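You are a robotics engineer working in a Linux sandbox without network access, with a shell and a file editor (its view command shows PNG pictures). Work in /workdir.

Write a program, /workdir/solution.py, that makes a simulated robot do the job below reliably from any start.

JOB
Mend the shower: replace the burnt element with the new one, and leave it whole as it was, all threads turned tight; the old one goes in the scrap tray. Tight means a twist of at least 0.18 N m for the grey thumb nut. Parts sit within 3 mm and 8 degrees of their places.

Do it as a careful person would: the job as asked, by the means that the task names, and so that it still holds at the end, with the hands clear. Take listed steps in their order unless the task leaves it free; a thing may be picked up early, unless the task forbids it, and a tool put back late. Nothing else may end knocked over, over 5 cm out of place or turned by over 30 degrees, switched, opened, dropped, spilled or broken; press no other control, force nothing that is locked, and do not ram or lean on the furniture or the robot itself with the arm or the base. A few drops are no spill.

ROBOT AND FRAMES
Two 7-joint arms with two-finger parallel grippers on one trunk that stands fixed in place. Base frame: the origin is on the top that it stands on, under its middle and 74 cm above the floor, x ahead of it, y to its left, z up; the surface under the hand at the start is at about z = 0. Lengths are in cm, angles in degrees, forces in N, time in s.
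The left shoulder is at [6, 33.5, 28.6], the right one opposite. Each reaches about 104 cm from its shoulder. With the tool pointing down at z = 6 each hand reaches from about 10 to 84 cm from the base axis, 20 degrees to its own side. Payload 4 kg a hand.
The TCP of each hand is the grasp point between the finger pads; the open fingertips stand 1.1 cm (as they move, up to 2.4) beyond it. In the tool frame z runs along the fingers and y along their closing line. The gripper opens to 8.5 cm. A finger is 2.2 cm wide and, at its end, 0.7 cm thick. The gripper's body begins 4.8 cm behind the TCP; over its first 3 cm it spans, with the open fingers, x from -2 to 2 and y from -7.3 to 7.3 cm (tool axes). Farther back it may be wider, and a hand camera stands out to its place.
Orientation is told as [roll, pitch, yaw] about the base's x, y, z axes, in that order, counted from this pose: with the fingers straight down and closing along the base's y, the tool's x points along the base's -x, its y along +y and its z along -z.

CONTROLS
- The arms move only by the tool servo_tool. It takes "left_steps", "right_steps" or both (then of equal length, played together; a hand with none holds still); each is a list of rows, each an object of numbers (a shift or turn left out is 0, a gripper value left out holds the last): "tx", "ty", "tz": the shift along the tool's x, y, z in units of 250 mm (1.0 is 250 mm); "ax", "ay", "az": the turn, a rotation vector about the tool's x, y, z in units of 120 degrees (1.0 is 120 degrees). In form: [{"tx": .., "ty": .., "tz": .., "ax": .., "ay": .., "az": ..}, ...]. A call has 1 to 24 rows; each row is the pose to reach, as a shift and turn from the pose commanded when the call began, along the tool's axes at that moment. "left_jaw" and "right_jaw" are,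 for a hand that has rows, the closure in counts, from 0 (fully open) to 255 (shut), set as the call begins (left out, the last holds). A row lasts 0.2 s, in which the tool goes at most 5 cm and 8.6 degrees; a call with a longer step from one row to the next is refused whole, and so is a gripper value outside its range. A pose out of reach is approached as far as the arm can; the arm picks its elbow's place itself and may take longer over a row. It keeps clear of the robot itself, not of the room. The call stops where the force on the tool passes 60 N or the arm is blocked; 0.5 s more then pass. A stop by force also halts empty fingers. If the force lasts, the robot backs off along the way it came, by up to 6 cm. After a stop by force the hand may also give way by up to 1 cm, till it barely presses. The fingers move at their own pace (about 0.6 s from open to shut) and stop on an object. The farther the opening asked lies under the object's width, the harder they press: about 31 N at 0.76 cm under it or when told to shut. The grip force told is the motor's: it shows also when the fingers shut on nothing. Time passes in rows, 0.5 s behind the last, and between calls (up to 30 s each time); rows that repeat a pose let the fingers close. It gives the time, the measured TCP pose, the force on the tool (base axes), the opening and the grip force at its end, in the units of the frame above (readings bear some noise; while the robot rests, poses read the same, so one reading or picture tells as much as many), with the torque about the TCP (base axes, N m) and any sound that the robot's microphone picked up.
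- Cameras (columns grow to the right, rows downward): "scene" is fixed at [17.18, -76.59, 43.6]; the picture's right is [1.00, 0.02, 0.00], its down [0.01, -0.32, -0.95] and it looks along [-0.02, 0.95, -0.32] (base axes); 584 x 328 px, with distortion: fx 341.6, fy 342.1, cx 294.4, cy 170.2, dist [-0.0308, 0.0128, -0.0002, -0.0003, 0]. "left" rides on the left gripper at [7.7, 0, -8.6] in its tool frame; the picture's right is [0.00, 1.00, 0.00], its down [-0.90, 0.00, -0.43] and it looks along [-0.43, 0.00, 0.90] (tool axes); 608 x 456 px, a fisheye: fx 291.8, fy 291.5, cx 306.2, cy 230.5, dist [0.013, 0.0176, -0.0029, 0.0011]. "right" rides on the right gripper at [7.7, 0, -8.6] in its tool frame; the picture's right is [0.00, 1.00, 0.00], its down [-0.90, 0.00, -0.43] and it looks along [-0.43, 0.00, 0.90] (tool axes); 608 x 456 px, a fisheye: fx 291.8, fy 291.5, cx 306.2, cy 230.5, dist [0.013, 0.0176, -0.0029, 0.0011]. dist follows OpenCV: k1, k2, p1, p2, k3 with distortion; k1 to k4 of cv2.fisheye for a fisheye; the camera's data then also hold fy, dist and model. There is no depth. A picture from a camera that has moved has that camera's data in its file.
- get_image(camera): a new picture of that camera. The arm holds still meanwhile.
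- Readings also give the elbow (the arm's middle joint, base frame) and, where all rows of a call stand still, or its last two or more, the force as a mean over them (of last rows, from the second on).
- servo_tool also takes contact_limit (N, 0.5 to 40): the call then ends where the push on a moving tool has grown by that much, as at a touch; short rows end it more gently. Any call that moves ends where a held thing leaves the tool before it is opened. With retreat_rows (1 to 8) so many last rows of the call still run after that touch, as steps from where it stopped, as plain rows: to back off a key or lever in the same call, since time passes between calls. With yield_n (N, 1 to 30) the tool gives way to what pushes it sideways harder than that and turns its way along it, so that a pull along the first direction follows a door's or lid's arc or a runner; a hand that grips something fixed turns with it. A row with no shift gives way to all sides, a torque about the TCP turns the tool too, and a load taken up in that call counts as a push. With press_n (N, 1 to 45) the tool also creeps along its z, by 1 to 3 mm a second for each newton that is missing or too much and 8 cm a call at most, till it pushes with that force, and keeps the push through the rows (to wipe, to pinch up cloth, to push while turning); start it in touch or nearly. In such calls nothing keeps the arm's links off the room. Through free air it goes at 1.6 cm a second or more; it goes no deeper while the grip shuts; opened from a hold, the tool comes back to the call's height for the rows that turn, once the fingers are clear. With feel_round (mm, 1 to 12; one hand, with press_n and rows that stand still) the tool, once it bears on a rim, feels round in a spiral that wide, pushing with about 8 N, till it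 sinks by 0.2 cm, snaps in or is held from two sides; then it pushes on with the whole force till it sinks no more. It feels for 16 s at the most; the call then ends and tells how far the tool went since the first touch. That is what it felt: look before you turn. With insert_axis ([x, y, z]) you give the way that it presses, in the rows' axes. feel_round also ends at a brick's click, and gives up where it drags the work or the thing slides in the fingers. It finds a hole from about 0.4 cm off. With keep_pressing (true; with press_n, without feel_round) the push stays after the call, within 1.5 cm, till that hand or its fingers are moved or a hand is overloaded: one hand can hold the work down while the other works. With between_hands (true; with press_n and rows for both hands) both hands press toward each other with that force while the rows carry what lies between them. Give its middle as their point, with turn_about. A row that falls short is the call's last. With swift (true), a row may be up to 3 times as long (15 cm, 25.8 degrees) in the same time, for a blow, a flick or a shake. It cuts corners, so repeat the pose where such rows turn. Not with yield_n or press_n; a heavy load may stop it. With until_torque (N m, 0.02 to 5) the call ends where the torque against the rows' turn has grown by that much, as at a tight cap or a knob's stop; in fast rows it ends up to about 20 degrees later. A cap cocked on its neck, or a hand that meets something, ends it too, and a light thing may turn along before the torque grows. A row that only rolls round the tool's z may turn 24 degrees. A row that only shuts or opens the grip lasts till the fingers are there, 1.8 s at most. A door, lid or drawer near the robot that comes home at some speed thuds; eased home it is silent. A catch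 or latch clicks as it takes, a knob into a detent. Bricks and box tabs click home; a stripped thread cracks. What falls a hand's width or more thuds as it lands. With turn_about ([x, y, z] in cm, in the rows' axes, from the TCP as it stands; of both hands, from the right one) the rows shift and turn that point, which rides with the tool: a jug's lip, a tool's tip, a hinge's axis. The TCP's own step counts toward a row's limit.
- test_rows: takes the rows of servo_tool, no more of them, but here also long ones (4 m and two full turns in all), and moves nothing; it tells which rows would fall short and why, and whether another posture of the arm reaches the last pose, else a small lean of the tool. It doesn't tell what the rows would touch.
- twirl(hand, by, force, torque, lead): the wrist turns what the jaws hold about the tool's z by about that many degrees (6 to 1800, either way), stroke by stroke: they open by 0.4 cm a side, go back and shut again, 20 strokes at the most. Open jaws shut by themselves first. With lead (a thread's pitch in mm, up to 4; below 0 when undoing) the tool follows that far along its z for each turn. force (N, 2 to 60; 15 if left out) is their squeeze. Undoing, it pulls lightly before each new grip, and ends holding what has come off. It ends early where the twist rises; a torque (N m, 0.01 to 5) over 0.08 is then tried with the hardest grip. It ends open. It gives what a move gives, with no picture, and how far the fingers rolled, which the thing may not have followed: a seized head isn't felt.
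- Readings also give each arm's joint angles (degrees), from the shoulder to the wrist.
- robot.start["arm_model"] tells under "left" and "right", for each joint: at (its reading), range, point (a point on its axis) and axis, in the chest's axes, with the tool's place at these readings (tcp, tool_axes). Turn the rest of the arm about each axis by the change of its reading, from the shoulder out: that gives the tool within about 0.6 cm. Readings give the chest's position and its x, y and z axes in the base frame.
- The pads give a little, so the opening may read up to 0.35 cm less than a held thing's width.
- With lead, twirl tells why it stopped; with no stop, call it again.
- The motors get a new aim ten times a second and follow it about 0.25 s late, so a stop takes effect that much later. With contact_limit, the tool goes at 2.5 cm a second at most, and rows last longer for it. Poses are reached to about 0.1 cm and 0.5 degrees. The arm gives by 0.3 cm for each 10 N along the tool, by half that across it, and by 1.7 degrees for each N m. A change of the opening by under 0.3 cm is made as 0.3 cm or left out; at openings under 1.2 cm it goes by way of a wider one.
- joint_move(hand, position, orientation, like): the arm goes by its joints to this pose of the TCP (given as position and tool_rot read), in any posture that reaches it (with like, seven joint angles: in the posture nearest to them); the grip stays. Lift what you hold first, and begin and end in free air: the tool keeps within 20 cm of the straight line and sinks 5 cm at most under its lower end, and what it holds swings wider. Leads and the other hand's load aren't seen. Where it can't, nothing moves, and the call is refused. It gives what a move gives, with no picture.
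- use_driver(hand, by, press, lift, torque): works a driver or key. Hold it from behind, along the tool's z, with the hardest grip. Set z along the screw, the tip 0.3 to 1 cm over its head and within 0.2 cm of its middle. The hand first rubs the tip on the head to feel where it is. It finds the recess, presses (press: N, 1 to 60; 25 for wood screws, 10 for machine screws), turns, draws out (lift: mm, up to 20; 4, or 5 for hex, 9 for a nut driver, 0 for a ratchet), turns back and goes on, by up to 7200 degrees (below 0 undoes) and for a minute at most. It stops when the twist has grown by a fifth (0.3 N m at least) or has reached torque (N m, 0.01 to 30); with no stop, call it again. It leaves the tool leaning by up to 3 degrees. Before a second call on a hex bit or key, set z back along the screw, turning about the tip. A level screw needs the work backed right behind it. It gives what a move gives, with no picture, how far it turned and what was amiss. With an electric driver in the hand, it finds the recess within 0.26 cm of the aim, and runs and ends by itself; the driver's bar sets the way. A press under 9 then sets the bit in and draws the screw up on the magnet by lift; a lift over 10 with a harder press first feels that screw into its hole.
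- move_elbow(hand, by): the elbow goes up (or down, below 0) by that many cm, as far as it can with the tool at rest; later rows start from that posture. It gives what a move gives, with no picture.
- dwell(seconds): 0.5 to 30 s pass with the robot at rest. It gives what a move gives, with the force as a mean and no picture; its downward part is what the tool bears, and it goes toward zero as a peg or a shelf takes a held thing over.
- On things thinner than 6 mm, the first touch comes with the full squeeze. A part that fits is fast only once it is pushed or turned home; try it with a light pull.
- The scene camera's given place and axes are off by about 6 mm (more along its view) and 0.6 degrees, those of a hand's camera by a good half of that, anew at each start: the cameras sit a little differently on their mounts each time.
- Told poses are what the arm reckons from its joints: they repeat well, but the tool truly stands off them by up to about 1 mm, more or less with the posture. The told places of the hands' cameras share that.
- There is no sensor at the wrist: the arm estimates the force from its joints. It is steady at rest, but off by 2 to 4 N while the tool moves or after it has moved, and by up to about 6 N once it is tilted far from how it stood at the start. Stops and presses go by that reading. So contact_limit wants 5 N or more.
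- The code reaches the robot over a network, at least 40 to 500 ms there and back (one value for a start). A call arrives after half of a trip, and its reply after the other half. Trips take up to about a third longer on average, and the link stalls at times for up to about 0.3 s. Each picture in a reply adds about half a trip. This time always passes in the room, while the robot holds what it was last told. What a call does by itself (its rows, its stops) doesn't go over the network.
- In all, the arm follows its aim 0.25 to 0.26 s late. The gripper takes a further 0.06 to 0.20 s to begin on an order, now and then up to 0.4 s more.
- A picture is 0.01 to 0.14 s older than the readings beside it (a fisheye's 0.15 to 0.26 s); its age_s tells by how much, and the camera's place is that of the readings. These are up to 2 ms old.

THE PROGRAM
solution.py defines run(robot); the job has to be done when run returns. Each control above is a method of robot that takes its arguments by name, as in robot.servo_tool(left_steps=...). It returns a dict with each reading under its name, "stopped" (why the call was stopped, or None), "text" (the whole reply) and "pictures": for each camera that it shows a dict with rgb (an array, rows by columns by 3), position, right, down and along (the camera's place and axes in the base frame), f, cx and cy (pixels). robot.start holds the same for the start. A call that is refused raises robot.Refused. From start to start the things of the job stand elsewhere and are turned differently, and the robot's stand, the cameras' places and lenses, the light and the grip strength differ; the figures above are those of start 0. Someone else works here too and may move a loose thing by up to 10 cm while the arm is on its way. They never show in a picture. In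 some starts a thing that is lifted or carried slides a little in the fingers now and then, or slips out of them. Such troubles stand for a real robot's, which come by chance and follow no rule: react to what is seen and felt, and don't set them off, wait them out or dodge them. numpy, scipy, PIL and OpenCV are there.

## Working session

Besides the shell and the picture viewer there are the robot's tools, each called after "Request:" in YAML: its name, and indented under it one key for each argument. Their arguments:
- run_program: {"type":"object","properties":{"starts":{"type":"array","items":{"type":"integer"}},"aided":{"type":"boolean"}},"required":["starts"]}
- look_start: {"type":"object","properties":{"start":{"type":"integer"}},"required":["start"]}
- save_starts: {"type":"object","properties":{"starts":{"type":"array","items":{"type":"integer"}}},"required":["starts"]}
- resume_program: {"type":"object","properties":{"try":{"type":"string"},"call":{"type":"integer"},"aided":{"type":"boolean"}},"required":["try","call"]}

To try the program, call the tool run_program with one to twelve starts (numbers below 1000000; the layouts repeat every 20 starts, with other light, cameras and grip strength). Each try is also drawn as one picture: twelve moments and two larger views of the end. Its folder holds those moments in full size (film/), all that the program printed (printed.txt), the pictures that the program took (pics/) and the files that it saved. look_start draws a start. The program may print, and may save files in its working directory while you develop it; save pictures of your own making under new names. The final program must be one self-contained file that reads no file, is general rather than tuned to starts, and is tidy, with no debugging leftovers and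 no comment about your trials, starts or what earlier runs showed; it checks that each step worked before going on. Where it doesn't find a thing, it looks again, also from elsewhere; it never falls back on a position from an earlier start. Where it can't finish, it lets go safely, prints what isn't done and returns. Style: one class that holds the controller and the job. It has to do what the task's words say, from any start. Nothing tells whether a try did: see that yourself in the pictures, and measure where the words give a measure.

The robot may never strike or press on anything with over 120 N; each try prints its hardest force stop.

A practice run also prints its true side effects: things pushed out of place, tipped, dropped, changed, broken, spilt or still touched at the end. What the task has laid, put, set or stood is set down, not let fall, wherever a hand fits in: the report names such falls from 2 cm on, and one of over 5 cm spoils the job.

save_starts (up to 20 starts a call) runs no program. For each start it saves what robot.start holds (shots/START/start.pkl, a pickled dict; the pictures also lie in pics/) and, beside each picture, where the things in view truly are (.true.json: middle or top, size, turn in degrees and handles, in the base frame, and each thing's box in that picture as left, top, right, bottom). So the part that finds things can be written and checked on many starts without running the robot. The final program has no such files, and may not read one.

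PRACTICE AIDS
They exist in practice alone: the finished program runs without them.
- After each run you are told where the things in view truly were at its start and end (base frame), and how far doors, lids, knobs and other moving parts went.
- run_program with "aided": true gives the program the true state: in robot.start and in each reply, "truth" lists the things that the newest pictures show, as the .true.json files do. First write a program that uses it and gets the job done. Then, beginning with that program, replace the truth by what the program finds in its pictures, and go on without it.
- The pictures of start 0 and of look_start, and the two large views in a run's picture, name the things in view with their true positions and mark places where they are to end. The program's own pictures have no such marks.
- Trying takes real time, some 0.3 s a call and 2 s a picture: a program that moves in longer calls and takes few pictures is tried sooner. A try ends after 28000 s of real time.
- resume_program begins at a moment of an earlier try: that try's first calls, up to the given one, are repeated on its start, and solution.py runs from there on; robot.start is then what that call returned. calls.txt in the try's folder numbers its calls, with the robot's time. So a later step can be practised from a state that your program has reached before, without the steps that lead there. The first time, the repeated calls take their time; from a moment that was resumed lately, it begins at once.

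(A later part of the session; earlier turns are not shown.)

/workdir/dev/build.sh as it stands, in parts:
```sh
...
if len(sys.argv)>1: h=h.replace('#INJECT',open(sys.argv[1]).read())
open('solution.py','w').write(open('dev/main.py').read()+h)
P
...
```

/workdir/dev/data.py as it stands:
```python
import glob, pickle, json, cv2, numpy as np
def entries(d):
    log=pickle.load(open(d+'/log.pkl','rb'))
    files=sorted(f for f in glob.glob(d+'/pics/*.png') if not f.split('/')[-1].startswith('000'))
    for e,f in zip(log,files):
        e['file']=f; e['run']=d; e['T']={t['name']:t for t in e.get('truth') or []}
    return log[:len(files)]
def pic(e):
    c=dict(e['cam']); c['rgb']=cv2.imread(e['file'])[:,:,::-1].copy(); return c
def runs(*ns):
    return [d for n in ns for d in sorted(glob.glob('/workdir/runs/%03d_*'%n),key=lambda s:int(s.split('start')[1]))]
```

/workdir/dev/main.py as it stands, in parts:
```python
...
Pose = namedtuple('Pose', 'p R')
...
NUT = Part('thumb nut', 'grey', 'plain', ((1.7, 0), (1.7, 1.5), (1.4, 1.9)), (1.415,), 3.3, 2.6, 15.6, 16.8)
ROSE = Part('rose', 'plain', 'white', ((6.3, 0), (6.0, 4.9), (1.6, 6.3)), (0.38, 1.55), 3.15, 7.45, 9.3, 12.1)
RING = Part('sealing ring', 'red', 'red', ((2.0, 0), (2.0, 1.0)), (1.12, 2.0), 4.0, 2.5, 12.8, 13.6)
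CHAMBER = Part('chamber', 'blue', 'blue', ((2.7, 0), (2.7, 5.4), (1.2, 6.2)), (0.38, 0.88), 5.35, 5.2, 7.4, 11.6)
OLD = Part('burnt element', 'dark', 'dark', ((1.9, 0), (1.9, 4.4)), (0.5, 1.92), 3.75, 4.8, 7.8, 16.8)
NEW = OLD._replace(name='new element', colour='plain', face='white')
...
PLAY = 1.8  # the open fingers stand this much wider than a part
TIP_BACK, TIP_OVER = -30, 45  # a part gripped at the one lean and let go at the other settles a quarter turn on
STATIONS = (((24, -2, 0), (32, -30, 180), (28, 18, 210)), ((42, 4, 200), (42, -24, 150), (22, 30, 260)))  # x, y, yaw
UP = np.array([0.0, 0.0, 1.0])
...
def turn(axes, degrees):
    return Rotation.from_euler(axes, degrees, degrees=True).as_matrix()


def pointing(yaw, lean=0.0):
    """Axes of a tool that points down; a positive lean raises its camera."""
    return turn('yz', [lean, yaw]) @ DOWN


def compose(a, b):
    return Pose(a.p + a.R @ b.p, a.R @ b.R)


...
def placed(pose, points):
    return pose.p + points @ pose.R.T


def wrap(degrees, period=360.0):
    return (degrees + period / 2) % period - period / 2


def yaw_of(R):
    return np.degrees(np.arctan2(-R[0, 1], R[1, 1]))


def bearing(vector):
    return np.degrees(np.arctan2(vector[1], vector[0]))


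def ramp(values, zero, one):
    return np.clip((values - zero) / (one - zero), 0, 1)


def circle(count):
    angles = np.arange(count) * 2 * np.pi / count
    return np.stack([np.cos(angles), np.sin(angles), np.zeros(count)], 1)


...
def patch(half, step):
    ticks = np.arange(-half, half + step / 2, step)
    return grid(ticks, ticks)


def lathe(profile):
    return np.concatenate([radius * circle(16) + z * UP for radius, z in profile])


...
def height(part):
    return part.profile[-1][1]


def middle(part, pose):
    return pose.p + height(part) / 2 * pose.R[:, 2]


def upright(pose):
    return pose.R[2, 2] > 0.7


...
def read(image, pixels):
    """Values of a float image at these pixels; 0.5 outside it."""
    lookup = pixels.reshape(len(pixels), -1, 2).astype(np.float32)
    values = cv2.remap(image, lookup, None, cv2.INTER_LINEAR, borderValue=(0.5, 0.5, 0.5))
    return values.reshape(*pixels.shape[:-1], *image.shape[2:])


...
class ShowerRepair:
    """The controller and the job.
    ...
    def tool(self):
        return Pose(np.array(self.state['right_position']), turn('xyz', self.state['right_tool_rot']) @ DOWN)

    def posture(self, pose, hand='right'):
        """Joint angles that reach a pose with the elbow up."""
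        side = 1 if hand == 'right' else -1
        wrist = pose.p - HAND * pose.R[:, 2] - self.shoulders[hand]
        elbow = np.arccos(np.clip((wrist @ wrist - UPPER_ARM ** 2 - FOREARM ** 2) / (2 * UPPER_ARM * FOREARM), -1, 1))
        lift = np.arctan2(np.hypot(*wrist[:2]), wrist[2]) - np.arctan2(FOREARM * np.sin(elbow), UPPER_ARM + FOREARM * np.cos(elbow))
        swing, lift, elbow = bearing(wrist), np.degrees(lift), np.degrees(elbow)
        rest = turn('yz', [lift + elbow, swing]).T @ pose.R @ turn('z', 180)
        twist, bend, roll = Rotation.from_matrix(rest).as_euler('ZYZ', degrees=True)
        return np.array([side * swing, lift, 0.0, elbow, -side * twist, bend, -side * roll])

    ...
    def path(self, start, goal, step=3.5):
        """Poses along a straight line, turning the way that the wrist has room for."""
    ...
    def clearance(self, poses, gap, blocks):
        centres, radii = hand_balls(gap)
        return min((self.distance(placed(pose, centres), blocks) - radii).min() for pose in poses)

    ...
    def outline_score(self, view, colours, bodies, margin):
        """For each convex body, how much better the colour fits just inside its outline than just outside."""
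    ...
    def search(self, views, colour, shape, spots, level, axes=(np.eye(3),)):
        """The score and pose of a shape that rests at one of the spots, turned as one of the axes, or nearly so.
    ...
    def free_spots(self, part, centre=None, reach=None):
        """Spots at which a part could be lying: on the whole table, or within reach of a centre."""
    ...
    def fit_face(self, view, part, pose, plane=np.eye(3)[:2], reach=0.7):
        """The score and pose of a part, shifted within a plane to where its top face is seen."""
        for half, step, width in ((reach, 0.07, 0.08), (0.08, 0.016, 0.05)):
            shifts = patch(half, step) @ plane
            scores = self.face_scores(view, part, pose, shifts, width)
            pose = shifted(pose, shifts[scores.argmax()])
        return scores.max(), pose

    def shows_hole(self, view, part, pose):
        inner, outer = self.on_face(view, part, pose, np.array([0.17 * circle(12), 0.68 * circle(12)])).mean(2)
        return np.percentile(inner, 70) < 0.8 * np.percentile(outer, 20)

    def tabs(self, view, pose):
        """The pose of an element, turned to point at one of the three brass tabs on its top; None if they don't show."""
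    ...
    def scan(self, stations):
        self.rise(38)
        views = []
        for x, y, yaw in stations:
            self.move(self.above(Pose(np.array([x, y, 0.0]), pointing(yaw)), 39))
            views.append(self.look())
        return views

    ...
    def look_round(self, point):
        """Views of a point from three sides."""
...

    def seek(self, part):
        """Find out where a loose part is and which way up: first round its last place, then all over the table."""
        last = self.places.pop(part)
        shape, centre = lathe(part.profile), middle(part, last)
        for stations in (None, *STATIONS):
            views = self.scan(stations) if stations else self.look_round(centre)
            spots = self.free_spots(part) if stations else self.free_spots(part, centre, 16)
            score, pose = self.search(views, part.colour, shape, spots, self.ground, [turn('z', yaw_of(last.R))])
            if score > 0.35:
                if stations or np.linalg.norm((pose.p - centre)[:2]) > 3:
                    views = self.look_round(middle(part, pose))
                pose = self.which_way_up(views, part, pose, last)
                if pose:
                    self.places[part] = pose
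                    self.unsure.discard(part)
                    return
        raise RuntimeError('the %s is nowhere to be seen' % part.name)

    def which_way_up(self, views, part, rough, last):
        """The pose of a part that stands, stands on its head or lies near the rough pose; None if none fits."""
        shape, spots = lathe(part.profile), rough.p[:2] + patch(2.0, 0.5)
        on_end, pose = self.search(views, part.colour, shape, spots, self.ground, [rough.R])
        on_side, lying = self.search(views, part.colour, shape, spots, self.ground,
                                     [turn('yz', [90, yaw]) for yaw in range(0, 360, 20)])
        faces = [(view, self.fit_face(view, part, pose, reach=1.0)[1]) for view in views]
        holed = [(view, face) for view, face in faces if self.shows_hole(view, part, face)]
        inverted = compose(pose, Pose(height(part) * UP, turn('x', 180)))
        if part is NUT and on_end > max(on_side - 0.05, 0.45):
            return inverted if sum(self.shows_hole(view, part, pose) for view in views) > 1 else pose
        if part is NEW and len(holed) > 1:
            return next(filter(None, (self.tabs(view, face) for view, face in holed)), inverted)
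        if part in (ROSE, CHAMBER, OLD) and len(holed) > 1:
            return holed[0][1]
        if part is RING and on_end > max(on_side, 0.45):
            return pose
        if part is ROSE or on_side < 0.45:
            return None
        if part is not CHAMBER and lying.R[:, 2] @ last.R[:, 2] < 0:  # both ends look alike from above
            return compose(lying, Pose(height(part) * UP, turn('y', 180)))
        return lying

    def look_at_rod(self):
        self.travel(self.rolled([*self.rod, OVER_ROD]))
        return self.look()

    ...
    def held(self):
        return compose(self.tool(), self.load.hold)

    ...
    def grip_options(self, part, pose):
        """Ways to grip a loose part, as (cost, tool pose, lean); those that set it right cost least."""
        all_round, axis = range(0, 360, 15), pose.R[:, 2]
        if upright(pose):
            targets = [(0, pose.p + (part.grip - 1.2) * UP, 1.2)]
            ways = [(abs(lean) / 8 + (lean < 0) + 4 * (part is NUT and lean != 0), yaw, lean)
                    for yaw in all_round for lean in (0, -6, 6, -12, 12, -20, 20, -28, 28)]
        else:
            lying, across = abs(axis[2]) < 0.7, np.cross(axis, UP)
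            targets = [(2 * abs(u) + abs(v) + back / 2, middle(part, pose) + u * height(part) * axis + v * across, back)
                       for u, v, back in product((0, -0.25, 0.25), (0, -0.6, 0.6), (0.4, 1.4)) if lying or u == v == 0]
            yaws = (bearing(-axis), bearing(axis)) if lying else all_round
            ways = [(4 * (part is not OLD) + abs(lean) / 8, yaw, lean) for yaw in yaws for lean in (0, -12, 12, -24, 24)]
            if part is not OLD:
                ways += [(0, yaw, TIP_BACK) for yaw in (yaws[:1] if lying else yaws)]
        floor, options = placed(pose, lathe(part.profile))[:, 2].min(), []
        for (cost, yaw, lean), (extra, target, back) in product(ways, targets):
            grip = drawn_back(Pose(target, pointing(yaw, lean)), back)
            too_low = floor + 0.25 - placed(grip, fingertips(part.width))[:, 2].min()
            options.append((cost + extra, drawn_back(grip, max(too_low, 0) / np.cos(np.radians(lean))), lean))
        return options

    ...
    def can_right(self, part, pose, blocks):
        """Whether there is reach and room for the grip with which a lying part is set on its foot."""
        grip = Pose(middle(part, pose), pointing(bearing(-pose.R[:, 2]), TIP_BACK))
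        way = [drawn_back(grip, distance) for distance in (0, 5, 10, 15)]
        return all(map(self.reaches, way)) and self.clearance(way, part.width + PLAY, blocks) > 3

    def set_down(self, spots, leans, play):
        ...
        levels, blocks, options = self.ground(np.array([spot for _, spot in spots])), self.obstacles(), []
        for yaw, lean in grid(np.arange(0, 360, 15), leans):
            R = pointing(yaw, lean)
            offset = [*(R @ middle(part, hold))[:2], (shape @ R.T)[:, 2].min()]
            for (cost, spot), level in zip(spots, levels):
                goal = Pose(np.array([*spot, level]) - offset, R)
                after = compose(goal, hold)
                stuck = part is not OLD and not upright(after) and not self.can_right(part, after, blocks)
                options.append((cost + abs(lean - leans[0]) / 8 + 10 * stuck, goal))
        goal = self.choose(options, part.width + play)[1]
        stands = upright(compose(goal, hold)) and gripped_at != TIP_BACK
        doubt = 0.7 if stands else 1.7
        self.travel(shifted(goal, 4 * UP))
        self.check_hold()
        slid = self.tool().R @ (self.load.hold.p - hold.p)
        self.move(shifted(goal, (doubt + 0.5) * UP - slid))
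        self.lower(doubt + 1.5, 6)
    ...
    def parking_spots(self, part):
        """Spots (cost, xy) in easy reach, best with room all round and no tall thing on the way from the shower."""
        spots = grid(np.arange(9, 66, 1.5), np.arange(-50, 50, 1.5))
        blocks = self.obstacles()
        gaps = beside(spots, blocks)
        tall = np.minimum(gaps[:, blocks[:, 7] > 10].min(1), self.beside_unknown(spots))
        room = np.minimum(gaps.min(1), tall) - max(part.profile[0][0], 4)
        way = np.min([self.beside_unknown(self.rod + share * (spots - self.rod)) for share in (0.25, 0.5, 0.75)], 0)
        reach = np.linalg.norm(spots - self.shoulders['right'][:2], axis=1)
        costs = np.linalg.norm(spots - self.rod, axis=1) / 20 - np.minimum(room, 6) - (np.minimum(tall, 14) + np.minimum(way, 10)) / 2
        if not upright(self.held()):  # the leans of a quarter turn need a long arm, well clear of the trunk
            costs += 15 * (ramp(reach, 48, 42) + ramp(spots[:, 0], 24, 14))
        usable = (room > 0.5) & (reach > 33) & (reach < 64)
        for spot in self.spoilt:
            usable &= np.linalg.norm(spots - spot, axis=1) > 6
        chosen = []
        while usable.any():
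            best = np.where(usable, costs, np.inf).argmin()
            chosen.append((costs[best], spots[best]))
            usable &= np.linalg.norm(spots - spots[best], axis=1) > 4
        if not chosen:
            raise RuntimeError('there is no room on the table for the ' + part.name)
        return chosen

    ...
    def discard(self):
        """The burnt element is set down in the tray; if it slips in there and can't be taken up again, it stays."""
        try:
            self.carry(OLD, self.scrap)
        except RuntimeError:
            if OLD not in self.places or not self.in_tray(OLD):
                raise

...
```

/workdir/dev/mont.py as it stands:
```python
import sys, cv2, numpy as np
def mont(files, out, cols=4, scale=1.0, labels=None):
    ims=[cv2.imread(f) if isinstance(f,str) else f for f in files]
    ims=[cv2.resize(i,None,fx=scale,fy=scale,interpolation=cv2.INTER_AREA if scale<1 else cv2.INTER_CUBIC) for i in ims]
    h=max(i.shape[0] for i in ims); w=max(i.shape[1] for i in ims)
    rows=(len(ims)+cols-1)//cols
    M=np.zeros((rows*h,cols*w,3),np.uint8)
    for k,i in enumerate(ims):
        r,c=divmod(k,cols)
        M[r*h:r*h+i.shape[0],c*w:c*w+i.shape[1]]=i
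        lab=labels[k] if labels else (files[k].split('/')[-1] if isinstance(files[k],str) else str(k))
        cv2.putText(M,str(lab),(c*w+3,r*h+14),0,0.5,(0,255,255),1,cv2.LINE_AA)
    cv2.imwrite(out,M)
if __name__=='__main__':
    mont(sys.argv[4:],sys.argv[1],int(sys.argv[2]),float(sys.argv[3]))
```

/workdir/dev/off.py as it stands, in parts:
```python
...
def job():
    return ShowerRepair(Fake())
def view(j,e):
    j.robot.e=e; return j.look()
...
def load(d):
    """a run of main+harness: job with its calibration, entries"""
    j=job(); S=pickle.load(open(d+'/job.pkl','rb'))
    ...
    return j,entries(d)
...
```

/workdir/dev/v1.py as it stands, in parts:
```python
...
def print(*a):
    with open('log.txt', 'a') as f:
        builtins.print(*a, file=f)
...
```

```bash
cd /workdir; python3 - <<'P'
import glob,re,collections
R=collections.defaultdict(list)
for d in sorted(glob.glob('runs/02[1-4]_*')):
    try: L=open(d+'/log.txt').read().split('\n')
    except: continue
    cur=None
    for l in L:
        m=re.search(r'\d  +seek (\w.*)$',l)
        if m and '=>' not in l and 'RAISED' not in l: cur=dict(part=m.group(1),s=[]); continue
        if cur is None: continue
        m=re.search(r'search \w+ => \(([-\d.]+)',l)
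        if m: cur['s'].append(float(m.group(1)))
        if ' scan ' in l and '=>' not in l: cur['s'].append('S')
        if 'seek =>' in l or 'seek RAISED' in l:
            m=re.search(r'up ([-\d.]+)\)err \[(.*?)\].*tilt (\d+)',l)
            if m:
                e=max(abs(float(x)) for x in m.group(2).split()); key='up%+.0f t%s'%(float(m.group(1)),m.group(3))
            else: e=99; key='lost'
            R[cur['part']].append((e>1.0,key,tuple(cur['s']),round(e,1),d[5:])); cur=None
for p,v in R.items():
    print(p); 
    last=None
    for x in sorted(v,key=lambda x:(x[0],x[1],x[2][0])):
        if x[0] or x[2][0]<0.55 or len(x[2])>3: print('   ',x)
    print('   n',len(v))
P
```

```text
thumb nut
    (False, 'up+0 t90', (0.43, 0.42, 0.6), 0.1, '023_start82')
    (False, 'up+0 t90', (0.43, 0.43, 0.61), 0.1, '023_start82')
    (False, 'up+0 t90', (0.43, 0.43, 0.54), 0.2, '023_start82')
    (False, 'up+0 t90', (0.44, 0.44, 0.58), 0.1, '023_start82')
    (False, 'up+0 t90', (0.48, 0.48, 0.68), 0.0, '023_start88')
    (False, 'up+0 t90', (0.49, 0.49, 0.62), 0.1, '024_start88')
    (False, 'up+1 t0', (0.18, 'S', 0.62, 0.71, 0.62), 0.2, '024_start94')
    (False, 'up+1 t0', (0.22, 'S', 0.54, 0.72, 0.62), 0.1, '024_start90')
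    (False, 'up+1 t0', (0.48, 0.51, 0.42), 0.1, '024_start95')
    (False, 'up+1 t0', (0.52, 0.67, 0.57), 0.2, '023_start75')
    (False, 'up+1 t0', (0.54, 0.54, 0.47), 0.1, '021_start79')
    (False, 'up-0 t90', (0.42, 0.42, 0.58), 0.1, '023_start82')
    (False, 'up-0 t90', (0.44, 0.44, 0.52), 0.3, '022_start74')
    (False, 'up-0 t90', (0.46, 0.46, 0.56), 0.3, '023_start88')
    (False, 'up-0 t90', (0.47, 0.47, 0.54), 0.1, '022_start74')
    (False, 'up-0 t90', (0.47, 0.47, 0.69), 0.1, '023_start84')
    (False, 'up-0 t90', (0.47, 0.47, 0.58), 0.3, '024_start88')
    (False, 'up-0 t90', (0.48, 0.48, 0.63), 0.1, '024_start88')
    (False, 'up-0 t90', (0.49, 0.49, 0.63), 0.0, '023_start85')
    (False, 'up-0 t90', (0.49, 0.49, 0.62), 0.1, '023_start88')
    (False, 'up-0 t90', (0.52, 0.52, 0.69), 0.1, '023_start84')
    (False, 'up-1 t180', (0.53, 0.48, 0.43), 0.0, '022_start74')
    (True, 'lost', (0.2, 'S', 0.35, 0.09, 0.27, 'S', 0.35), 99, '024_start96')
   n 79
burnt element
    (False, 'up+0 t120', (0.42, 0.43, 0.53), 0.8, '021_start74')
    (False, 'up+0 t90', (0.42, 0.49, 0.64), 0.1, '021_start79')
    (False, 'up+0 t90', (0.47, 0.48, 0.61), 0.1, '022_start84')
    (False, 'up+0 t90', (0.51, 0.51, 0.7), 0.2, '024_start93')
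    (False, 'up+1 t0', (0.5, 0.49, 0.47), 0.1, '024_start91')
    (False, 'up+1 t0', (0.53, 0.53, 0.49), 0.1, '023_start84')
    (False, 'up-0 t71', (0.4, 0.4, 0.48), 1.0, '024_start75')
    (False, 'up-0 t90', (0.43, 0.45, 0.56), 0.3, '024_start75')
    (True, 'lost', (0.31, 'S', 0.3, 'S', 0.3), 99, '023_start83')
    (True, 'up+0 t72', (0.39, 0.39, 0.51), 1.2, '024_start75')
    (True, 'up+0 t90', (0.39, 0.4, 0.52), 26.0, '024_start74')
    (True, 'up-0 t88', (0.37, 0.37, 0.51), 1.1, '024_start75')
   n 30
chamber
    (True, 'lost', (0.53,), 99, '021_start75')
    (True, 'up+1 t154', (0.48, 0.67, 0.73), 1.2, '023_start75')
   n 16
new elementTraceback (most recent call last):
  File "<stdin>", line 23, in <module>
  File "<stdin>", line 23, in <lambda>
IndexError: tuple index out of range
```

```bash
cd /workdir; python3 - <<'P'
s=open('dev/main.py').read()
def rep(a,b):
    global s
    assert s.count(a)==1,(s.count(a),a)
    s=s.replace(a,b)
rep("        twist, bend, roll = Rotation.from_matrix(rest).as_euler('ZYZ', degrees=True)\n",
    "        twist, bend, roll = bearing(rest[:, 2]), bearing([rest[2, 2], np.hypot(*rest[:2, 2])]), bearing(rest[2] * [-1, 1, 0])\n")
rep("        if not upright(self.held()):  # the leans of a quarter turn need a long arm, well clear of the trunk\n",
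    "        if self.load.lean == TIP_BACK:  # tipping it over needs a long arm, well clear of the trunk\n")
rep("self.clearance(way, part.width + PLAY, blocks) > 3","self.clearance(way, part.width + PLAY, blocks) > 2")
rep("+ 10 * stuck, goal))","+ 20 * stuck, goal))")
rep("ways = [(4 * (part is not OLD) + abs(lean) / 8, yaw, lean)","ways = [(6 * (part is not OLD) + abs(lean) / 8, yaw, lean)")
a=s.index("    def seek(self, part):"); b=s.index("    def look_at_rod(self):")
s=s[:a]+'''    def seek(self, part):
        """Find out where a loose part is and which way up: first round its last place, then all over the table."""
        last = self.places.pop(part)
        shape, centre, finds = lathe(part.profile), middle(part, last), [(0.45, None)]
        for stations in (None, *STATIONS):
            views = self.scan(stations) if stations else self.look_round(centre)
            spots = self.free_spots(part) if stations else self.free_spots(part, centre, 16)
            score, pose = self.search(views, part.colour, shape, spots, self.ground, [turn('z', yaw_of(last.R))])
            if score > 0.35:
                if stations or np.linalg.norm((pose.p - centre)[:2]) > 3:
                    views = self.look_round(middle(part, pose))
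                finds.append(self.which_way_up(views, part, pose, last))
            certainty, pose = max(finds, key=lambda find: find[0])
            if certainty > 0.55:
                break
        if not pose:
            raise RuntimeError('the %s is nowhere to be seen' % part.name)
        self.places[part] = pose
        self.unsure.discard(part)

    def which_way_up(self, views, part, rough, last):
        """The certainty and pose of a part that stands, stands on its head or lies near the rough pose."""
        shape, spots = lathe(part.profile), rough.p[:2] + patch(2.0, 0.5)
        on_end, pose = self.search(views, part.colour, shape, spots, self.ground, [rough.R])
        on_side, lying = self.search(views, part.colour, shape, spots, self.ground,
                                     [turn('yz', [90, yaw]) for yaw in range(0, 360, 20)])
        faces = [(view, self.fit_face(view, part, pose, reach=1.0)[1]) for view in views]
        holed = [(view, face) for view, face in faces if self.shows_hole(view, part, face)]
        inverted = compose(pose, Pose(height(part) * UP, turn('x', 180)))
        if part is NUT and on_end > max(on_side - 0.05, 0.45):
            return on_end, inverted if sum(self.shows_hole(view, part, pose) for view in views) > 1 else pose
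        if part is NEW and len(holed) > 1:
            return 1.0, next(filter(None, (self.tabs(view, face) for view, face in holed)), inverted)
        if part in (ROSE, CHAMBER, OLD) and len(holed) > 1:
            return 1.0, holed[0][1]
        if part is RING and on_end > on_side:
            return on_end, pose
        if part is not CHAMBER and lying.R[:, 2] @ last.R[:, 2] < 0:  # both ends look alike from above
            lying = compose(lying, Pose(height(part) * UP, turn('y', 180)))
        return on_side * (part is not ROSE), lying

'''+s[b:]
open('dev/main.py','w').write(s)
P
python3 - <<'P'
import sys; sys.path.insert(0,'/workdir/dev')
from off import *
import main_v3a as A
j=job(); rng=np.random.default_rng(0); m=0
for i in range(300):
    p=Pose(rng.uniform([10,-40,2],[50,30,30]),pointing(rng.uniform(0,360),rng.uniform(-30,45)))
    for h in('left','right'): m=max(m,abs(wrap(j.posture(p,h)-A.ShowerRepair.posture(j,p,h))).max())
print(m)
P
awk '$1>130 && $1<420' runs/024_start75/log.txt | grep -e "seek =>" -e INJ -e "pick" -e "close_on" -e "lower" -e "set_down" | cut -c1-170
```

```text
5.684341886080802e-14
 132  21  359.8    close_on P([ 28.86 -14.85   2.7 ] yaw -135 up -0.99) => True 
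 136  22  363.6   pick => True 
 136  22  363.6    set_down [49] (-6) 1.80
 145  23  374.1     lower 6 => True z 2.68 foot -0.02
 149  24  377.7    set_down => True 
 149  24  377.7   pick thumb nut False
 164  27  390.8    close_on P([ 38.98 -36.55   2.6 ] yaw 180 up -1.00) => True 
 168  28  394.6   pick => True 
 168  28  394.6   set_down [49] (0) 1.80
 175  29  400.8    lower 6 => True z 2.61 foot 0.05
 179  30  404.5   set_down => True 
 191  31  422.1   set_down [23] (0.00) 1.80
 199  32  432.6    lower 6 => True z 7.55 foot 0.07
 203  33  436.3   set_down => True 
 216  34  454.1   set_down [39] (0.00) 1.80
 224  35  463.5    lower 6 => True z 5.24 foot 0.07
 228  36  467.4   set_down => True 
 245  37  486.5    INJECTED DROP burnt element P([21.21 -5.1  23.96] yaw -141 up -1.00)
 279  43  519.7   seek => None P([20.6  -4.38 11.2 ] yaw 19 up 0.00)err [ 1.18 -0.27  1.15] true yaw -137.0 tilt 72
 279  43  519.7   pick burnt element False
 288  43  534.1    close_on P([23.89 -3.25 12.02] yaw -161 up -0.98) => False 
 290  43  536.7   pick => False 
 307  46  551.3   seek => None P([19.31 -3.07 11.2 ] yaw 157 up -0.00)err [ 0.53 -0.83  1.  ] true yaw -177.0 tilt 71
 307  46  551.3   pick burnt element False
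 316  46  565.4    close_on P([22.61 -4.48 12.57] yaw 157 up -0.98) => False 
 317  46  567.1   pick => False 
 347  52  594.6   seek => None P([16.88 -1.17 11.2 ] yaw 152 up -0.00)err [-0.48  0.1   1.15] true yaw 87.0 tilt 88
 347  52  594.6   pick burnt element True
 356  53  603.1    close_on P([18.13 -1.15 12.6 ] yaw -28 up -1.00) => True 
 360  54  607.0   pick => True 
 376  57  624.1   set_down [9] arr7 1.00
 383  58  632.4    lower 6 => True z 4.80 foot 3.08
 400  61  648.5    seek => None P([ 20.16 -19.05   2.3 ] yaw 37 up -0.00)err [ 0.3  -0.18  0.05] true yaw 136.0 tilt 90
 400  61  648.5   set_down => True 
```

```bash
cd /workdir; grep -n -e "find_contacts" -e "standing_proud" -e "look_round" -e "scan" -e "search" -e "which" runs/024_start93/log.txt | awk '$2>248' | cut -c1-150; ls runs/024_start93/pics | sed -n 38,58p; python3 - <<'P'
import cv2,glob,numpy as np
fs=sorted(f for f in glob.glob('/workdir/runs/024_start93/pics/*.png')+glob.glob('/workdir/runs/024_start93/pics/*.jpg') if 'right' in f)
print(len(fs),fs[:3])
ims=[cv2.imread(fs[i]) for i in (41,49,50,51,52,53)]
cv2.imwrite('/workdir/dev/m.png',np.vstack([np.hstack(ims[:3]),np.hstack(ims[3:])]))
P
```

```text
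188: 252  41  526.7  find_contacts => None 59.00
191: 252  41  526.7    look_round [14.05 22.33  2.2 ]
196: 268  44  542.4    look_round => (view,view,view) 
197: 268  44  542.4    search plain => (0.83,P([13.97 22.26  0.  ] yaw -0 up 1.00)) 
198: 268  44  542.4     search plain => (0.83,P([13.97 22.26  0.  ] yaw -0 up 1.00)) 
199: 268  44  542.4     search plain => (0.66,P([16.1  20.94  1.9 ] yaw 150 up 0.00)) 
205: 268  44  542.4    which_way_up new element => P([13.95 22.29  0.  ] yaw -56 up 1.00) 
231: 294  48  571.1   standing_proud new element
232: 298  49  573.8   standing_proud => None 
234: 298  49  573.8    look_round [26.42 10.    2.2 ]
238: 313  52  588.9    look_round => (view,view,view) 
239: 313  52  588.9    search plain => (0.37,P([22.67  8.98  9.3 ] yaw -0 up 1.00)) 
240: 313  52  588.9    look_round [22.67  8.98 11.5 ]
244: 328  55  605.9    look_round => (view,view,view) 
245: 328  55  605.9     search plain => (0.35,P([22.86  8.66  9.3 ] yaw -0 up 1.00)) 
246: 328  55  605.9     search plain => (0.38,P([20.94  7.75 11.2 ] yaw 38 up 0.00)) 
250: 328  55  605.9    which_way_up new element => None 
251: 328  55  605.9    scan ((24,-2,0),(32,-30,180),(28,18,210))
252: 339  58  624.5    scan => (view,view,view) 
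253: 339  58  624.5    search plain => (0.38,P([22.5  8.4  9.3] yaw -0 up 1.00)) 
254: 339  58  624.5    look_round [22.5  8.4 11.5]
258: 354  61  638.8    look_round => (view,view,view) 
259: 354  61  638.8     search plain => (0.35,P([22.72  8.77  9.3 ] yaw -0 up 1.00)) 
260: 354  61  638.8     search plain => (0.34,P([20.11  8.85 11.2 ] yaw -2 up 0.00)) 
264: 354  61  638.8    which_way_up new element => None 
265: 354  61  638.8    scan ((42,4,200),(42,-24,150),(22,30,260))
266: 364  64  656.3    scan => (view,view,view) 
267: 364  64  656.3    search plain => (0.29,P([ 45.97 -11.33   0.  ] yaw -0 up 1.00)) 
108_right.png
111_right.json
111_right.png
116_right.json
116_right.png
120_right.json
120_right.png
126_right.json
126_right.png
132_right.json
132_right.png
144_right.json
144_right.png
150_right.json
150_right.png
157_right.json
157_right.png
172_right.json
172_right.png
178_right.json
178_right.png
65 ['/workdir/runs/024_start93/pics/000_right.png', '/workdir/runs/024_start93/pics/006_right.png', '/workdir/runs/024_start93/pics/011_right.png']
```

View /workdir/dev/m.png

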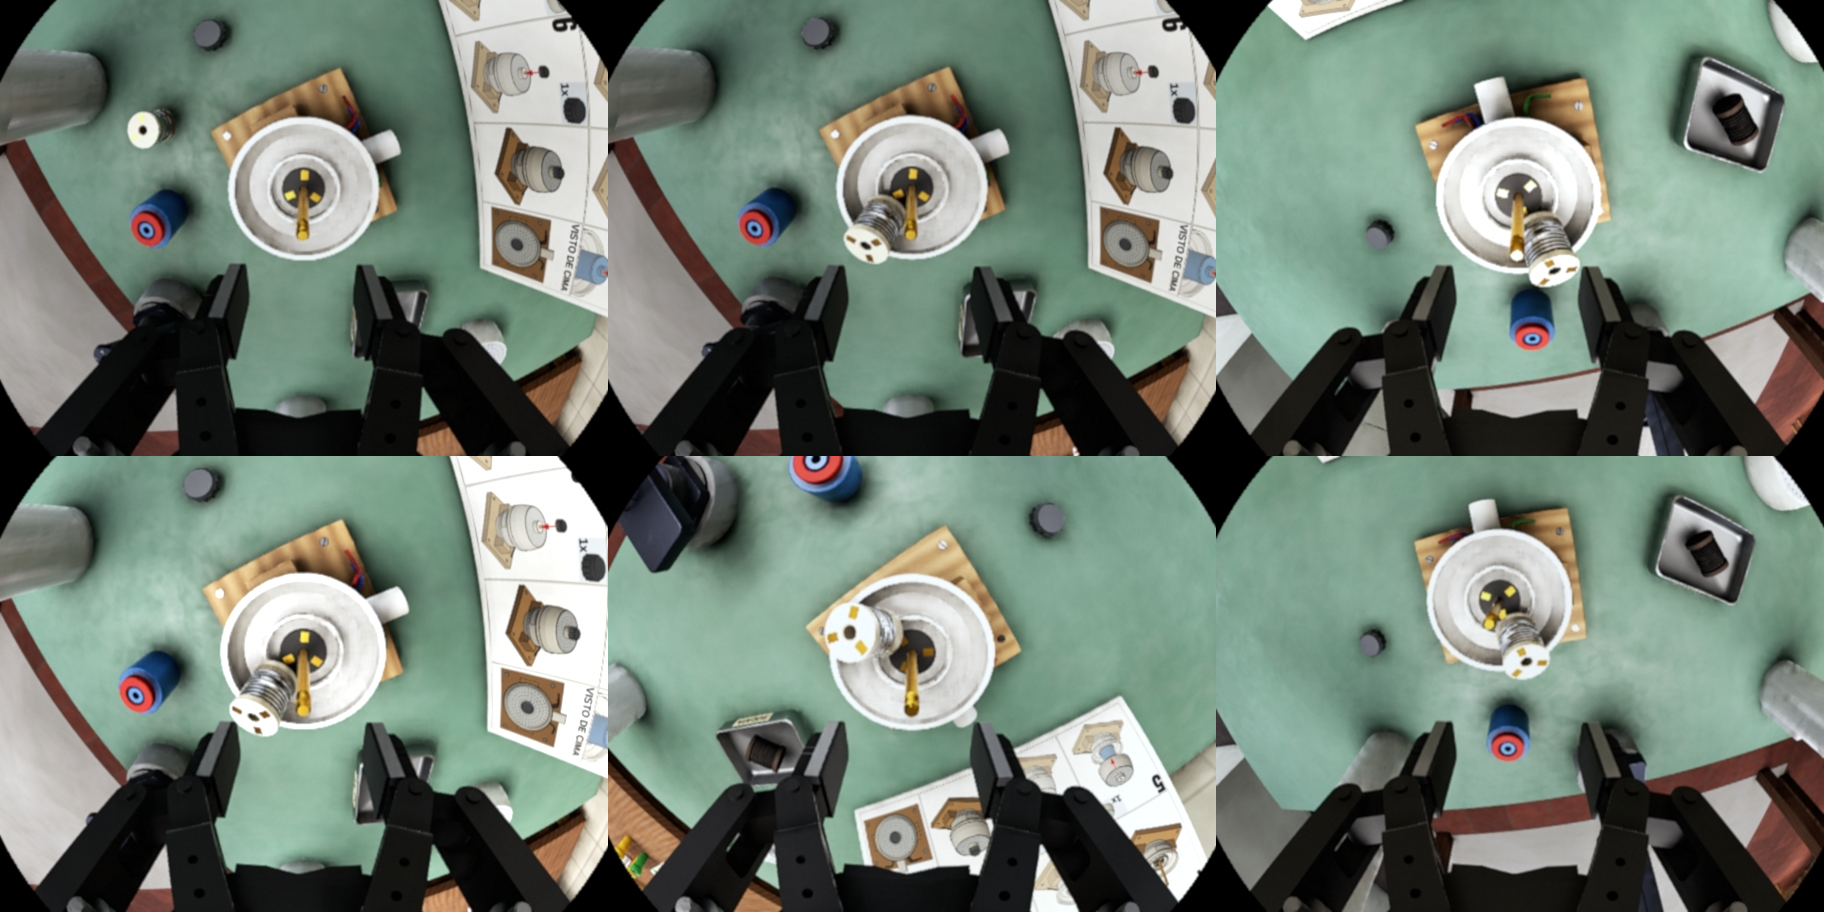

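```bash
cd /workdir; cat > dev/bowl.py <<'P'
import sys,glob; sys.path.insert(0,'/workdir/dev')
from off import *
ims=[]
for d in sorted(glob.glob('runs/02[1-4]_*')):
    try: j,E=load(d)
    except Exception as e: continue
    b=[e for e in E if e['tag'].endswith('find_contacts')]
    if not b: continue
    bare=view(j,b[0])
    later=[e for e in E if e['n']>b[0]['n'] and 'standing_proud new' in e['tag']]
    for e in later[:1]:
        v=view(j,e)
        a,c=(cv2.GaussianBlur(np.log(x.rgb+8),(0,0),1.0) for x in (v,bare))
        diff=a-c; diff-=np.median(diff[v.clear],0)
        ch=ramp(cv2.GaussianBlur(abs(diff).max(2),(0,0),2),0.04,0.15).astype(np.float32)
        shape=lathe(NEW.profile)-[0,0,2.2]
        poses=[Pose(np.r_[j.rod+r*w[:2],10.3],turn('yz',[45,bearing(w)])) for w in circle(48) for r in (3.4,4.2,5.0)]
        sc=j.outline_score(v,ch,np.array([placed(p,shape) for p in poses]),0.15)
        t=e['T'].get('new element',{})
        print(d,e['tag'][-40:],'%.2f'%sc.max(),poses[sc.argmax()].p,t.get('centre'),t.get('tilt'),'rod',j.rod, 'move',(v.tool.p-bare.tool.p).round(2))
        if 'recover' in e['tag'] or len(ims)<2: ims.append(np.hstack([v.rgb[60:320,170:440,::-1],np.dstack([ch*255]*3)[60:320,170:440]]).astype(np.uint8))
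while len(ims)%3: ims.append(ims[0]*0)
cv2.imwrite('dev/m.png',np.vstack([np.hstack(ims[i:i+3]) for i in range(0,len(ims),3)]))
P
python3 dev/bowl.py
```

```text
runs/021_start76 t new element/standing_proud new element 0.22 [25.68  5.02 10.3 ] [21.5, 5.0, 10.0] 0 rod [21.48  5.02] move [-0.07 -0.02  0.  ]
runs/021_start81 r new element/standing_proud new element 0.21 [25.79  4.97 10.3 ] [21.5, 5.0, 10.1] 0 rod [21.59  4.97] move [ 0.09 -0.01  0.13]
runs/022_start74 t new element/standing_proud new element 0.24 [31.46 -5.65 10.3 ] [26.5, -5.0, 10.0] 0 rod [26.5 -5. ] move [ 0.    0.04 -0.1 ]
runs/022_start78 t new element/standing_proud new element 0.25 [20.21  6.85 10.3 ] [21.5, 10.0, 10.0] 0 rod [21.51  9.99] move [0.03 0.13 0.01]
runs/022_start80 r new element/standing_proud new element 0.38 [21.49 14.21 10.3 ] [21.5, 14.2, 10.2] 43 rod [21.49 10.01] move [ 0.03 -0.01  0.07]
runs/023_start79 r new element/standing_proud new element 0.22 [26.06 -3.4  10.3 ] [5.9, 62.3, 1.9] 90 rod [26.5  -0.03] move [-0.03  0.04 -0.03]
runs/023_start84 r new element/standing_proud new element 0.36 [18.59  2.93 10.3 ] [18.6, 2.8, 10.2] 151 rod [21.56 -0.04] move [ 0.09 -0.1   0.01]
runs/023_start85 t new element/standing_proud new element 0.21 [26.06 -3.37 10.3 ] [26.5, 0.0, 10.0] 0 rod [26.51  0.  ] move [-0.06  0.03 -0.11]
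runs/023_start86 t new element/standing_proud new element 0.36 [29.19 -2.91 10.3 ] [26.5, -5.0, 10.0] 0 rod [26.49 -4.98] move [-0.03  0.13 -0.03]
runs/023_start88 r new element/standing_proud new element 0.16 [24.15  7.01 10.3 ] [18.7, 7.8, 10.3] 36 rod [21.45  4.94] move [ 0.04  0.05 -0.02]
runs/023_start89 r new element/standing_proud new element 0.24 [19.42  2.33 10.3 ] [21.5, 5.0, 10.1] 0 rod [21.49  5.02] move [ 0.14  0.04 -0.12]
runs/024_start75 t new element/standing_proud new element 0.25 [26.47 -0.64 10.3 ] [21.5, 0.0, 10.0] 0 rod [21.51  0.01] move [ 0.06 -0.05 -0.12]
runs/024_start86 t new element/standing_proud new element 0.22 [23.21 -5.85 10.3 ] [26.5, -5.0, 10.0] 0 rod [26.5  -4.97] move [ 0.    0.05 -0.11]
runs/024_start88 r new element/standing_proud new element 0.26 [25.67  4.93 10.3 ] [21.5, 5.0, 10.1] 0 rod [21.47  4.93] move [-0.1  -0.04  0.05]
runs/024_start90 t new element/standing_proud new element 0.21 [18.35  1.33 10.3 ] [21.5, 0.0, 10.0] 0 rod [21.49  0.03] move [ 0.02 -0.07  0.  ]
runs/024_start91 t new element/standing_proud new element 0.22 [ 16.09 -13.35  10.3 ] [16.5, -10.0, 10.0] 0 rod [16.53 -9.98] move [0.02 0.03 0.01]
runs/024_start93 r new element/standing_proud new element 0.38 [22.6   8.45 10.3 ] [22.7, 8.7, 10.2] 25 rod [26.48 10.06] move [ 0.   -0.02 -0.02]
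runs/024_start94 t new element/standing_proud new element 0.31 [26.06 -8.37 10.3 ] [26.5, -5.0, 10.0] 0 rod [26.5 -5. ] move [ 0.04  0.13 -0.12]
runs/024_start95 t new element/standing_proud new element 0.22 [26.45 -0.66 10.3 ] [21.5, 0.0, 10.0] 0 rod [21.49 -0.  ] move [-0.02 -0.01  0.07]
runs/024_start96 t new element/standing_proud new element 0.20 [20.2   1.86 10.3 ] [21.5, 5.0, 10.0] 0 rod [21.5   5.01] move [ 0.   -0.04 -0.03]
```

View /workdir/dev/m.png

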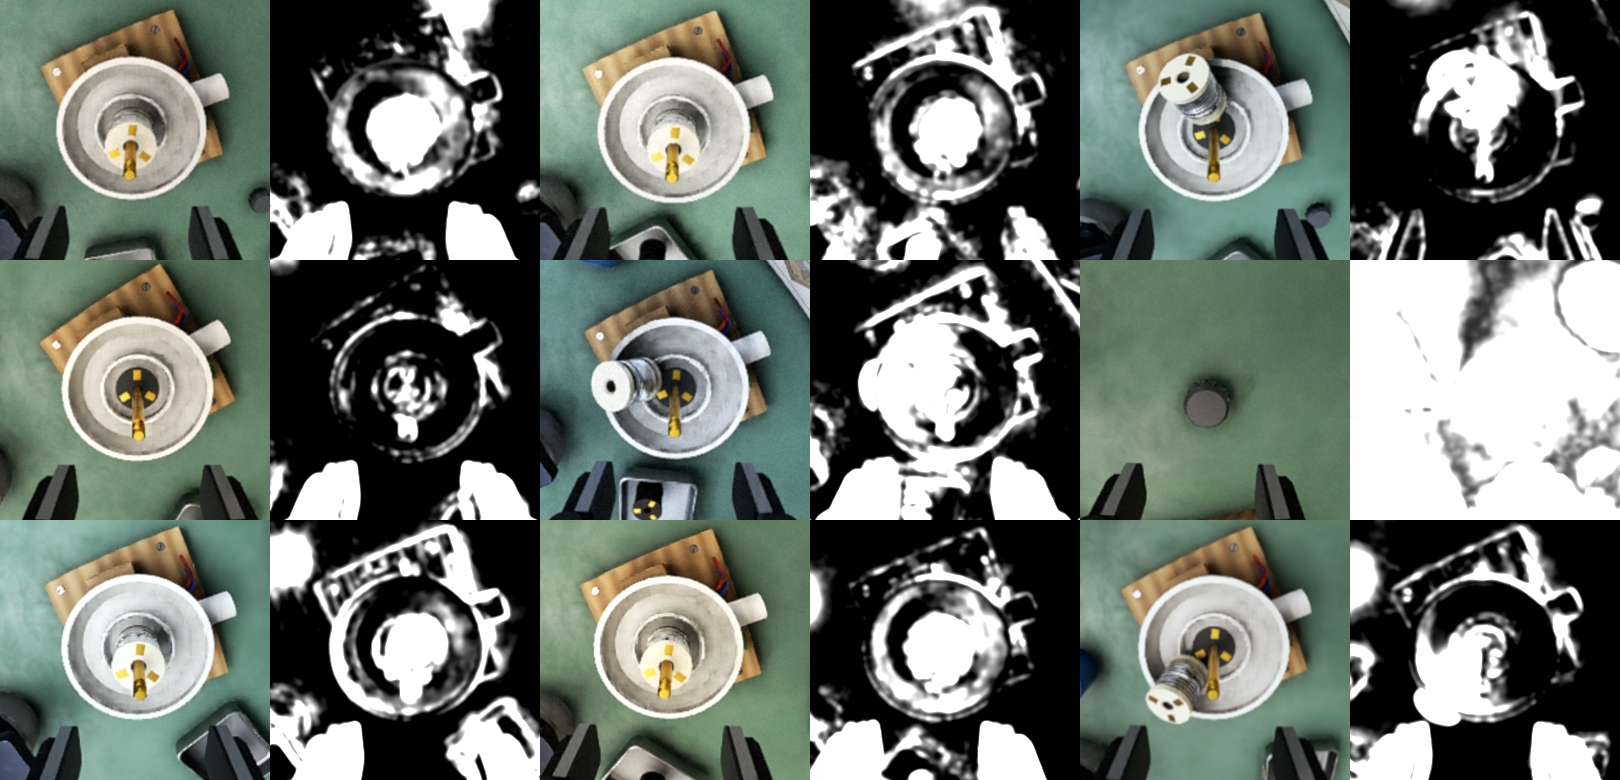

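```bash
cd /workdir; cat dev/data.py; python3 - <<'P'
s=open('/workdir/dev/bowl.py').read()
s=s.replace("""        a,c=(cv2.GaussianBlur(np.log(x.rgb+8),(0,0),1.0) for x in (v,bare))
        diff=a-c; diff-=np.median(diff[v.clear],0)
        ch=ramp(cv2.GaussianBlur(abs(diff).max(2),(0,0),2),0.04,0.15).astype(np.float32)
""","""        a,c=(np.log(x.rgb+8) for x in (v,bare))
        k=np.ones((5,5))
        a=a-np.median((a-c)[v.clear],0)
        diff=np.maximum(a-cv2.dilate(c,k),cv2.erode(c,k)-a)
        ch=ramp(cv2.GaussianBlur(np.maximum(diff.max(2),0),(0,0),2),0.03,0.12).astype(np.float32)
        P=[Pose(np.r_[j.rod+2.9*w[:2],8.4],turn('yz',[35,bearing(w)])) for w in circle(24)]
        fs,fp=max((j.fit_face(v,NEW,p,reach=1.0) for p in P),key=lambda x:x[0])
        print('      face %.2f'%fs,middle(NEW,fp),j.shows_hole(v,NEW,fp))
""")
open('/workdir/dev/bowl.py','w').write(s)
P
python3 dev/bowl.py | paste - - | sed -e 's/new element//g' | cut -c1-170
```

```text
import glob, pickle, json, cv2, numpy as np
def entries(d):
    log=pickle.load(open(d+'/log.pkl','rb'))
    files=sorted(f for f in glob.glob(d+'/pics/*.png') if not f.split('/')[-1].startswith('000'))
    for e,f in zip(log,files):
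        e['file']=f; e['run']=d; e['T']={t['name']:t for t in e.get('truth') or []}
    return log[:len(files)]
def pic(e):
    c=dict(e['cam']); c['rgb']=cv2.imread(e['file'])[:,:,::-1].copy(); return c
def runs(*ns):
    return [d for n in ns for d in sorted(glob.glob('/workdir/runs/%03d_*'%n),key=lambda s:int(s.split('start')[1]))]
      face 1.12 [26.2   7.73 10.2 ] False	runs/021_start76 t /standing_proud  0.23 [24.62  6.33 10.3 ] [21.5, 5.0, 10.0] 0 rod [21.48  5.02] move [-0.07 -0.02  0.  ]
      face 1.14 [26.31  7.62 10.2 ] False	runs/021_start81 r /standing_proud  0.24 [24.54  6.67 10.3 ] [21.5, 5.0, 10.1] 0 rod [21.59  4.97] move [ 0.09 -0.01  0.13]
      face 1.08 [31.22 -1.86 10.2 ] False	runs/022_start74 t /standing_proud  0.27 [29.65 -3.7  10.3 ] [26.5, -5.0, 10.0] 0 rod [26.5 -5. ] move [ 0.    0.04 -0.1 ]
      face 1.25 [26.16 12.77 10.2 ] False	runs/022_start78 t /standing_proud  0.23 [24.65 11.3  10.3 ] [21.5, 10.0, 10.0] 0 rod [21.51  9.99] move [0.03 0.13 0.01]
      face 1.87 [21.36 14.34 10.2 ] True	runs/022_start80 r /standing_proud  0.56 [22.79 13.15 10.3 ] [21.5, 14.2, 10.2] 43 rod [21.49 10.01] move [ 0.03 -0.01  0.07]
      face 1.07 [31.14  2.87 10.2 ] False	runs/023_start79 r /standing_proud  0.06 [31.12  1.88 10.3 ] [5.9, 62.3, 1.9] 90 rod [26.5  -0.03] move [-0.03  0.04 -0.03]
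      face 1.80 [18.75  2.5  10.2 ] True	runs/023_start84 r /standing_proud  0.54 [20.68  3.25 10.3 ] [18.6, 2.8, 10.2] 151 rod [21.56 -0.04] move [ 0.09 -0.1   0.01]
      face 1.09 [31.63  0.26 10.2 ] False	runs/023_start85 t /standing_proud  0.25 [29.88  0.44 10.3 ] [26.5, 0.0, 10.0] 0 rod [26.51  0.  ] move [-0.06  0.03 -0.11]
      face 0.84 [27.72 -2.45 10.2 ] False	runs/023_start86 t /standing_proud  0.39 [29.19 -2.91 10.3 ] [26.5, -5.0, 10.0] 0 rod [26.49 -4.98] move [-0.03  0.13 -0.03]
      face 0.53 [23.6  -0.16 10.2 ] False	runs/023_start88 r /standing_proud  0.23 [24.15  7.01 10.3 ] [18.7, 7.8, 10.3] 36 rod [21.45  4.94] move [ 0.04  0.05 -0.02]
      face 1.23 [26.12  7.75 10.2 ] False	runs/023_start89 r /standing_proud  0.22 [24.77  5.9  10.3 ] [21.5, 5.0, 10.1] 0 rod [21.49  5.02] move [ 0.14  0.04 -0.12]
      face 1.06 [26.01  3.11 10.2 ] False	runs/024_start75 t /standing_proud  0.23 [24.8   0.89 10.3 ] [21.5, 0.0, 10.0] 0 rod [21.51  0.01] move [ 0.06 -0.05 -0.12]
      face 1.09 [31.15 -1.98 10.2 ] False	runs/024_start86 t /standing_proud  0.25 [29.87 -4.52 10.3 ] [26.5, -5.0, 10.0] 0 rod [26.5  -4.97] move [ 0.    0.05 -0.11]
      face 1.10 [26.    7.99 10.2 ] False	runs/024_start88 r /standing_proud  0.29 [24.61  6.23 10.3 ] [21.5, 5.0, 10.1] 0 rod [21.47  4.93] move [-0.1  -0.04  0.05]
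      face 1.12 [26.21  2.69 10.2 ] False	runs/024_start90 t /standing_proud  0.19 [18.35  1.33 10.3 ] [21.5, 0.0, 10.0] 0 rod [21.49  0.03] move [ 0.02 -0.07  0.  ]
      face 1.05 [21.16 -7.22 10.2 ] False	runs/024_start91 t /standing_proud  0.25 [19.47 -8.28 10.3 ] [16.5, -10.0, 10.0] 0 rod [16.53 -9.98] move [0.02 0.03 0.01]
      face 1.42 [23.    8.86 10.2 ] True	runs/024_start93 r /standing_proud  0.41 [22.6   8.45 10.3 ] [22.7, 8.7, 10.2] 25 rod [26.48 10.06] move [ 0.   -0.02 -0.02]
      face 1.08 [31.15 -1.84 10.2 ] False	runs/024_start94 t /standing_proud  0.30 [29.64 -3.7  10.3 ] [26.5, -5.0, 10.0] 0 rod [26.5 -5. ] move [ 0.04  0.13 -0.12]
      face 1.13 [26.21  2.62 10.2 ] False	runs/024_start95 t /standing_proud  0.27 [24.63  1.3  10.3 ] [21.5, 0.0, 10.0] 0 rod [21.49 -0.  ] move [-0.02 -0.01  0.07]
      face 1.23 [26.18  7.75 10.2 ] False	runs/024_start96 t /standing_proud  0.14 [23.2   7.95 10.3 ] [21.5, 5.0, 10.0] 0 rod [21.5   5.01] move [ 0.   -0.04 -0.03]
```

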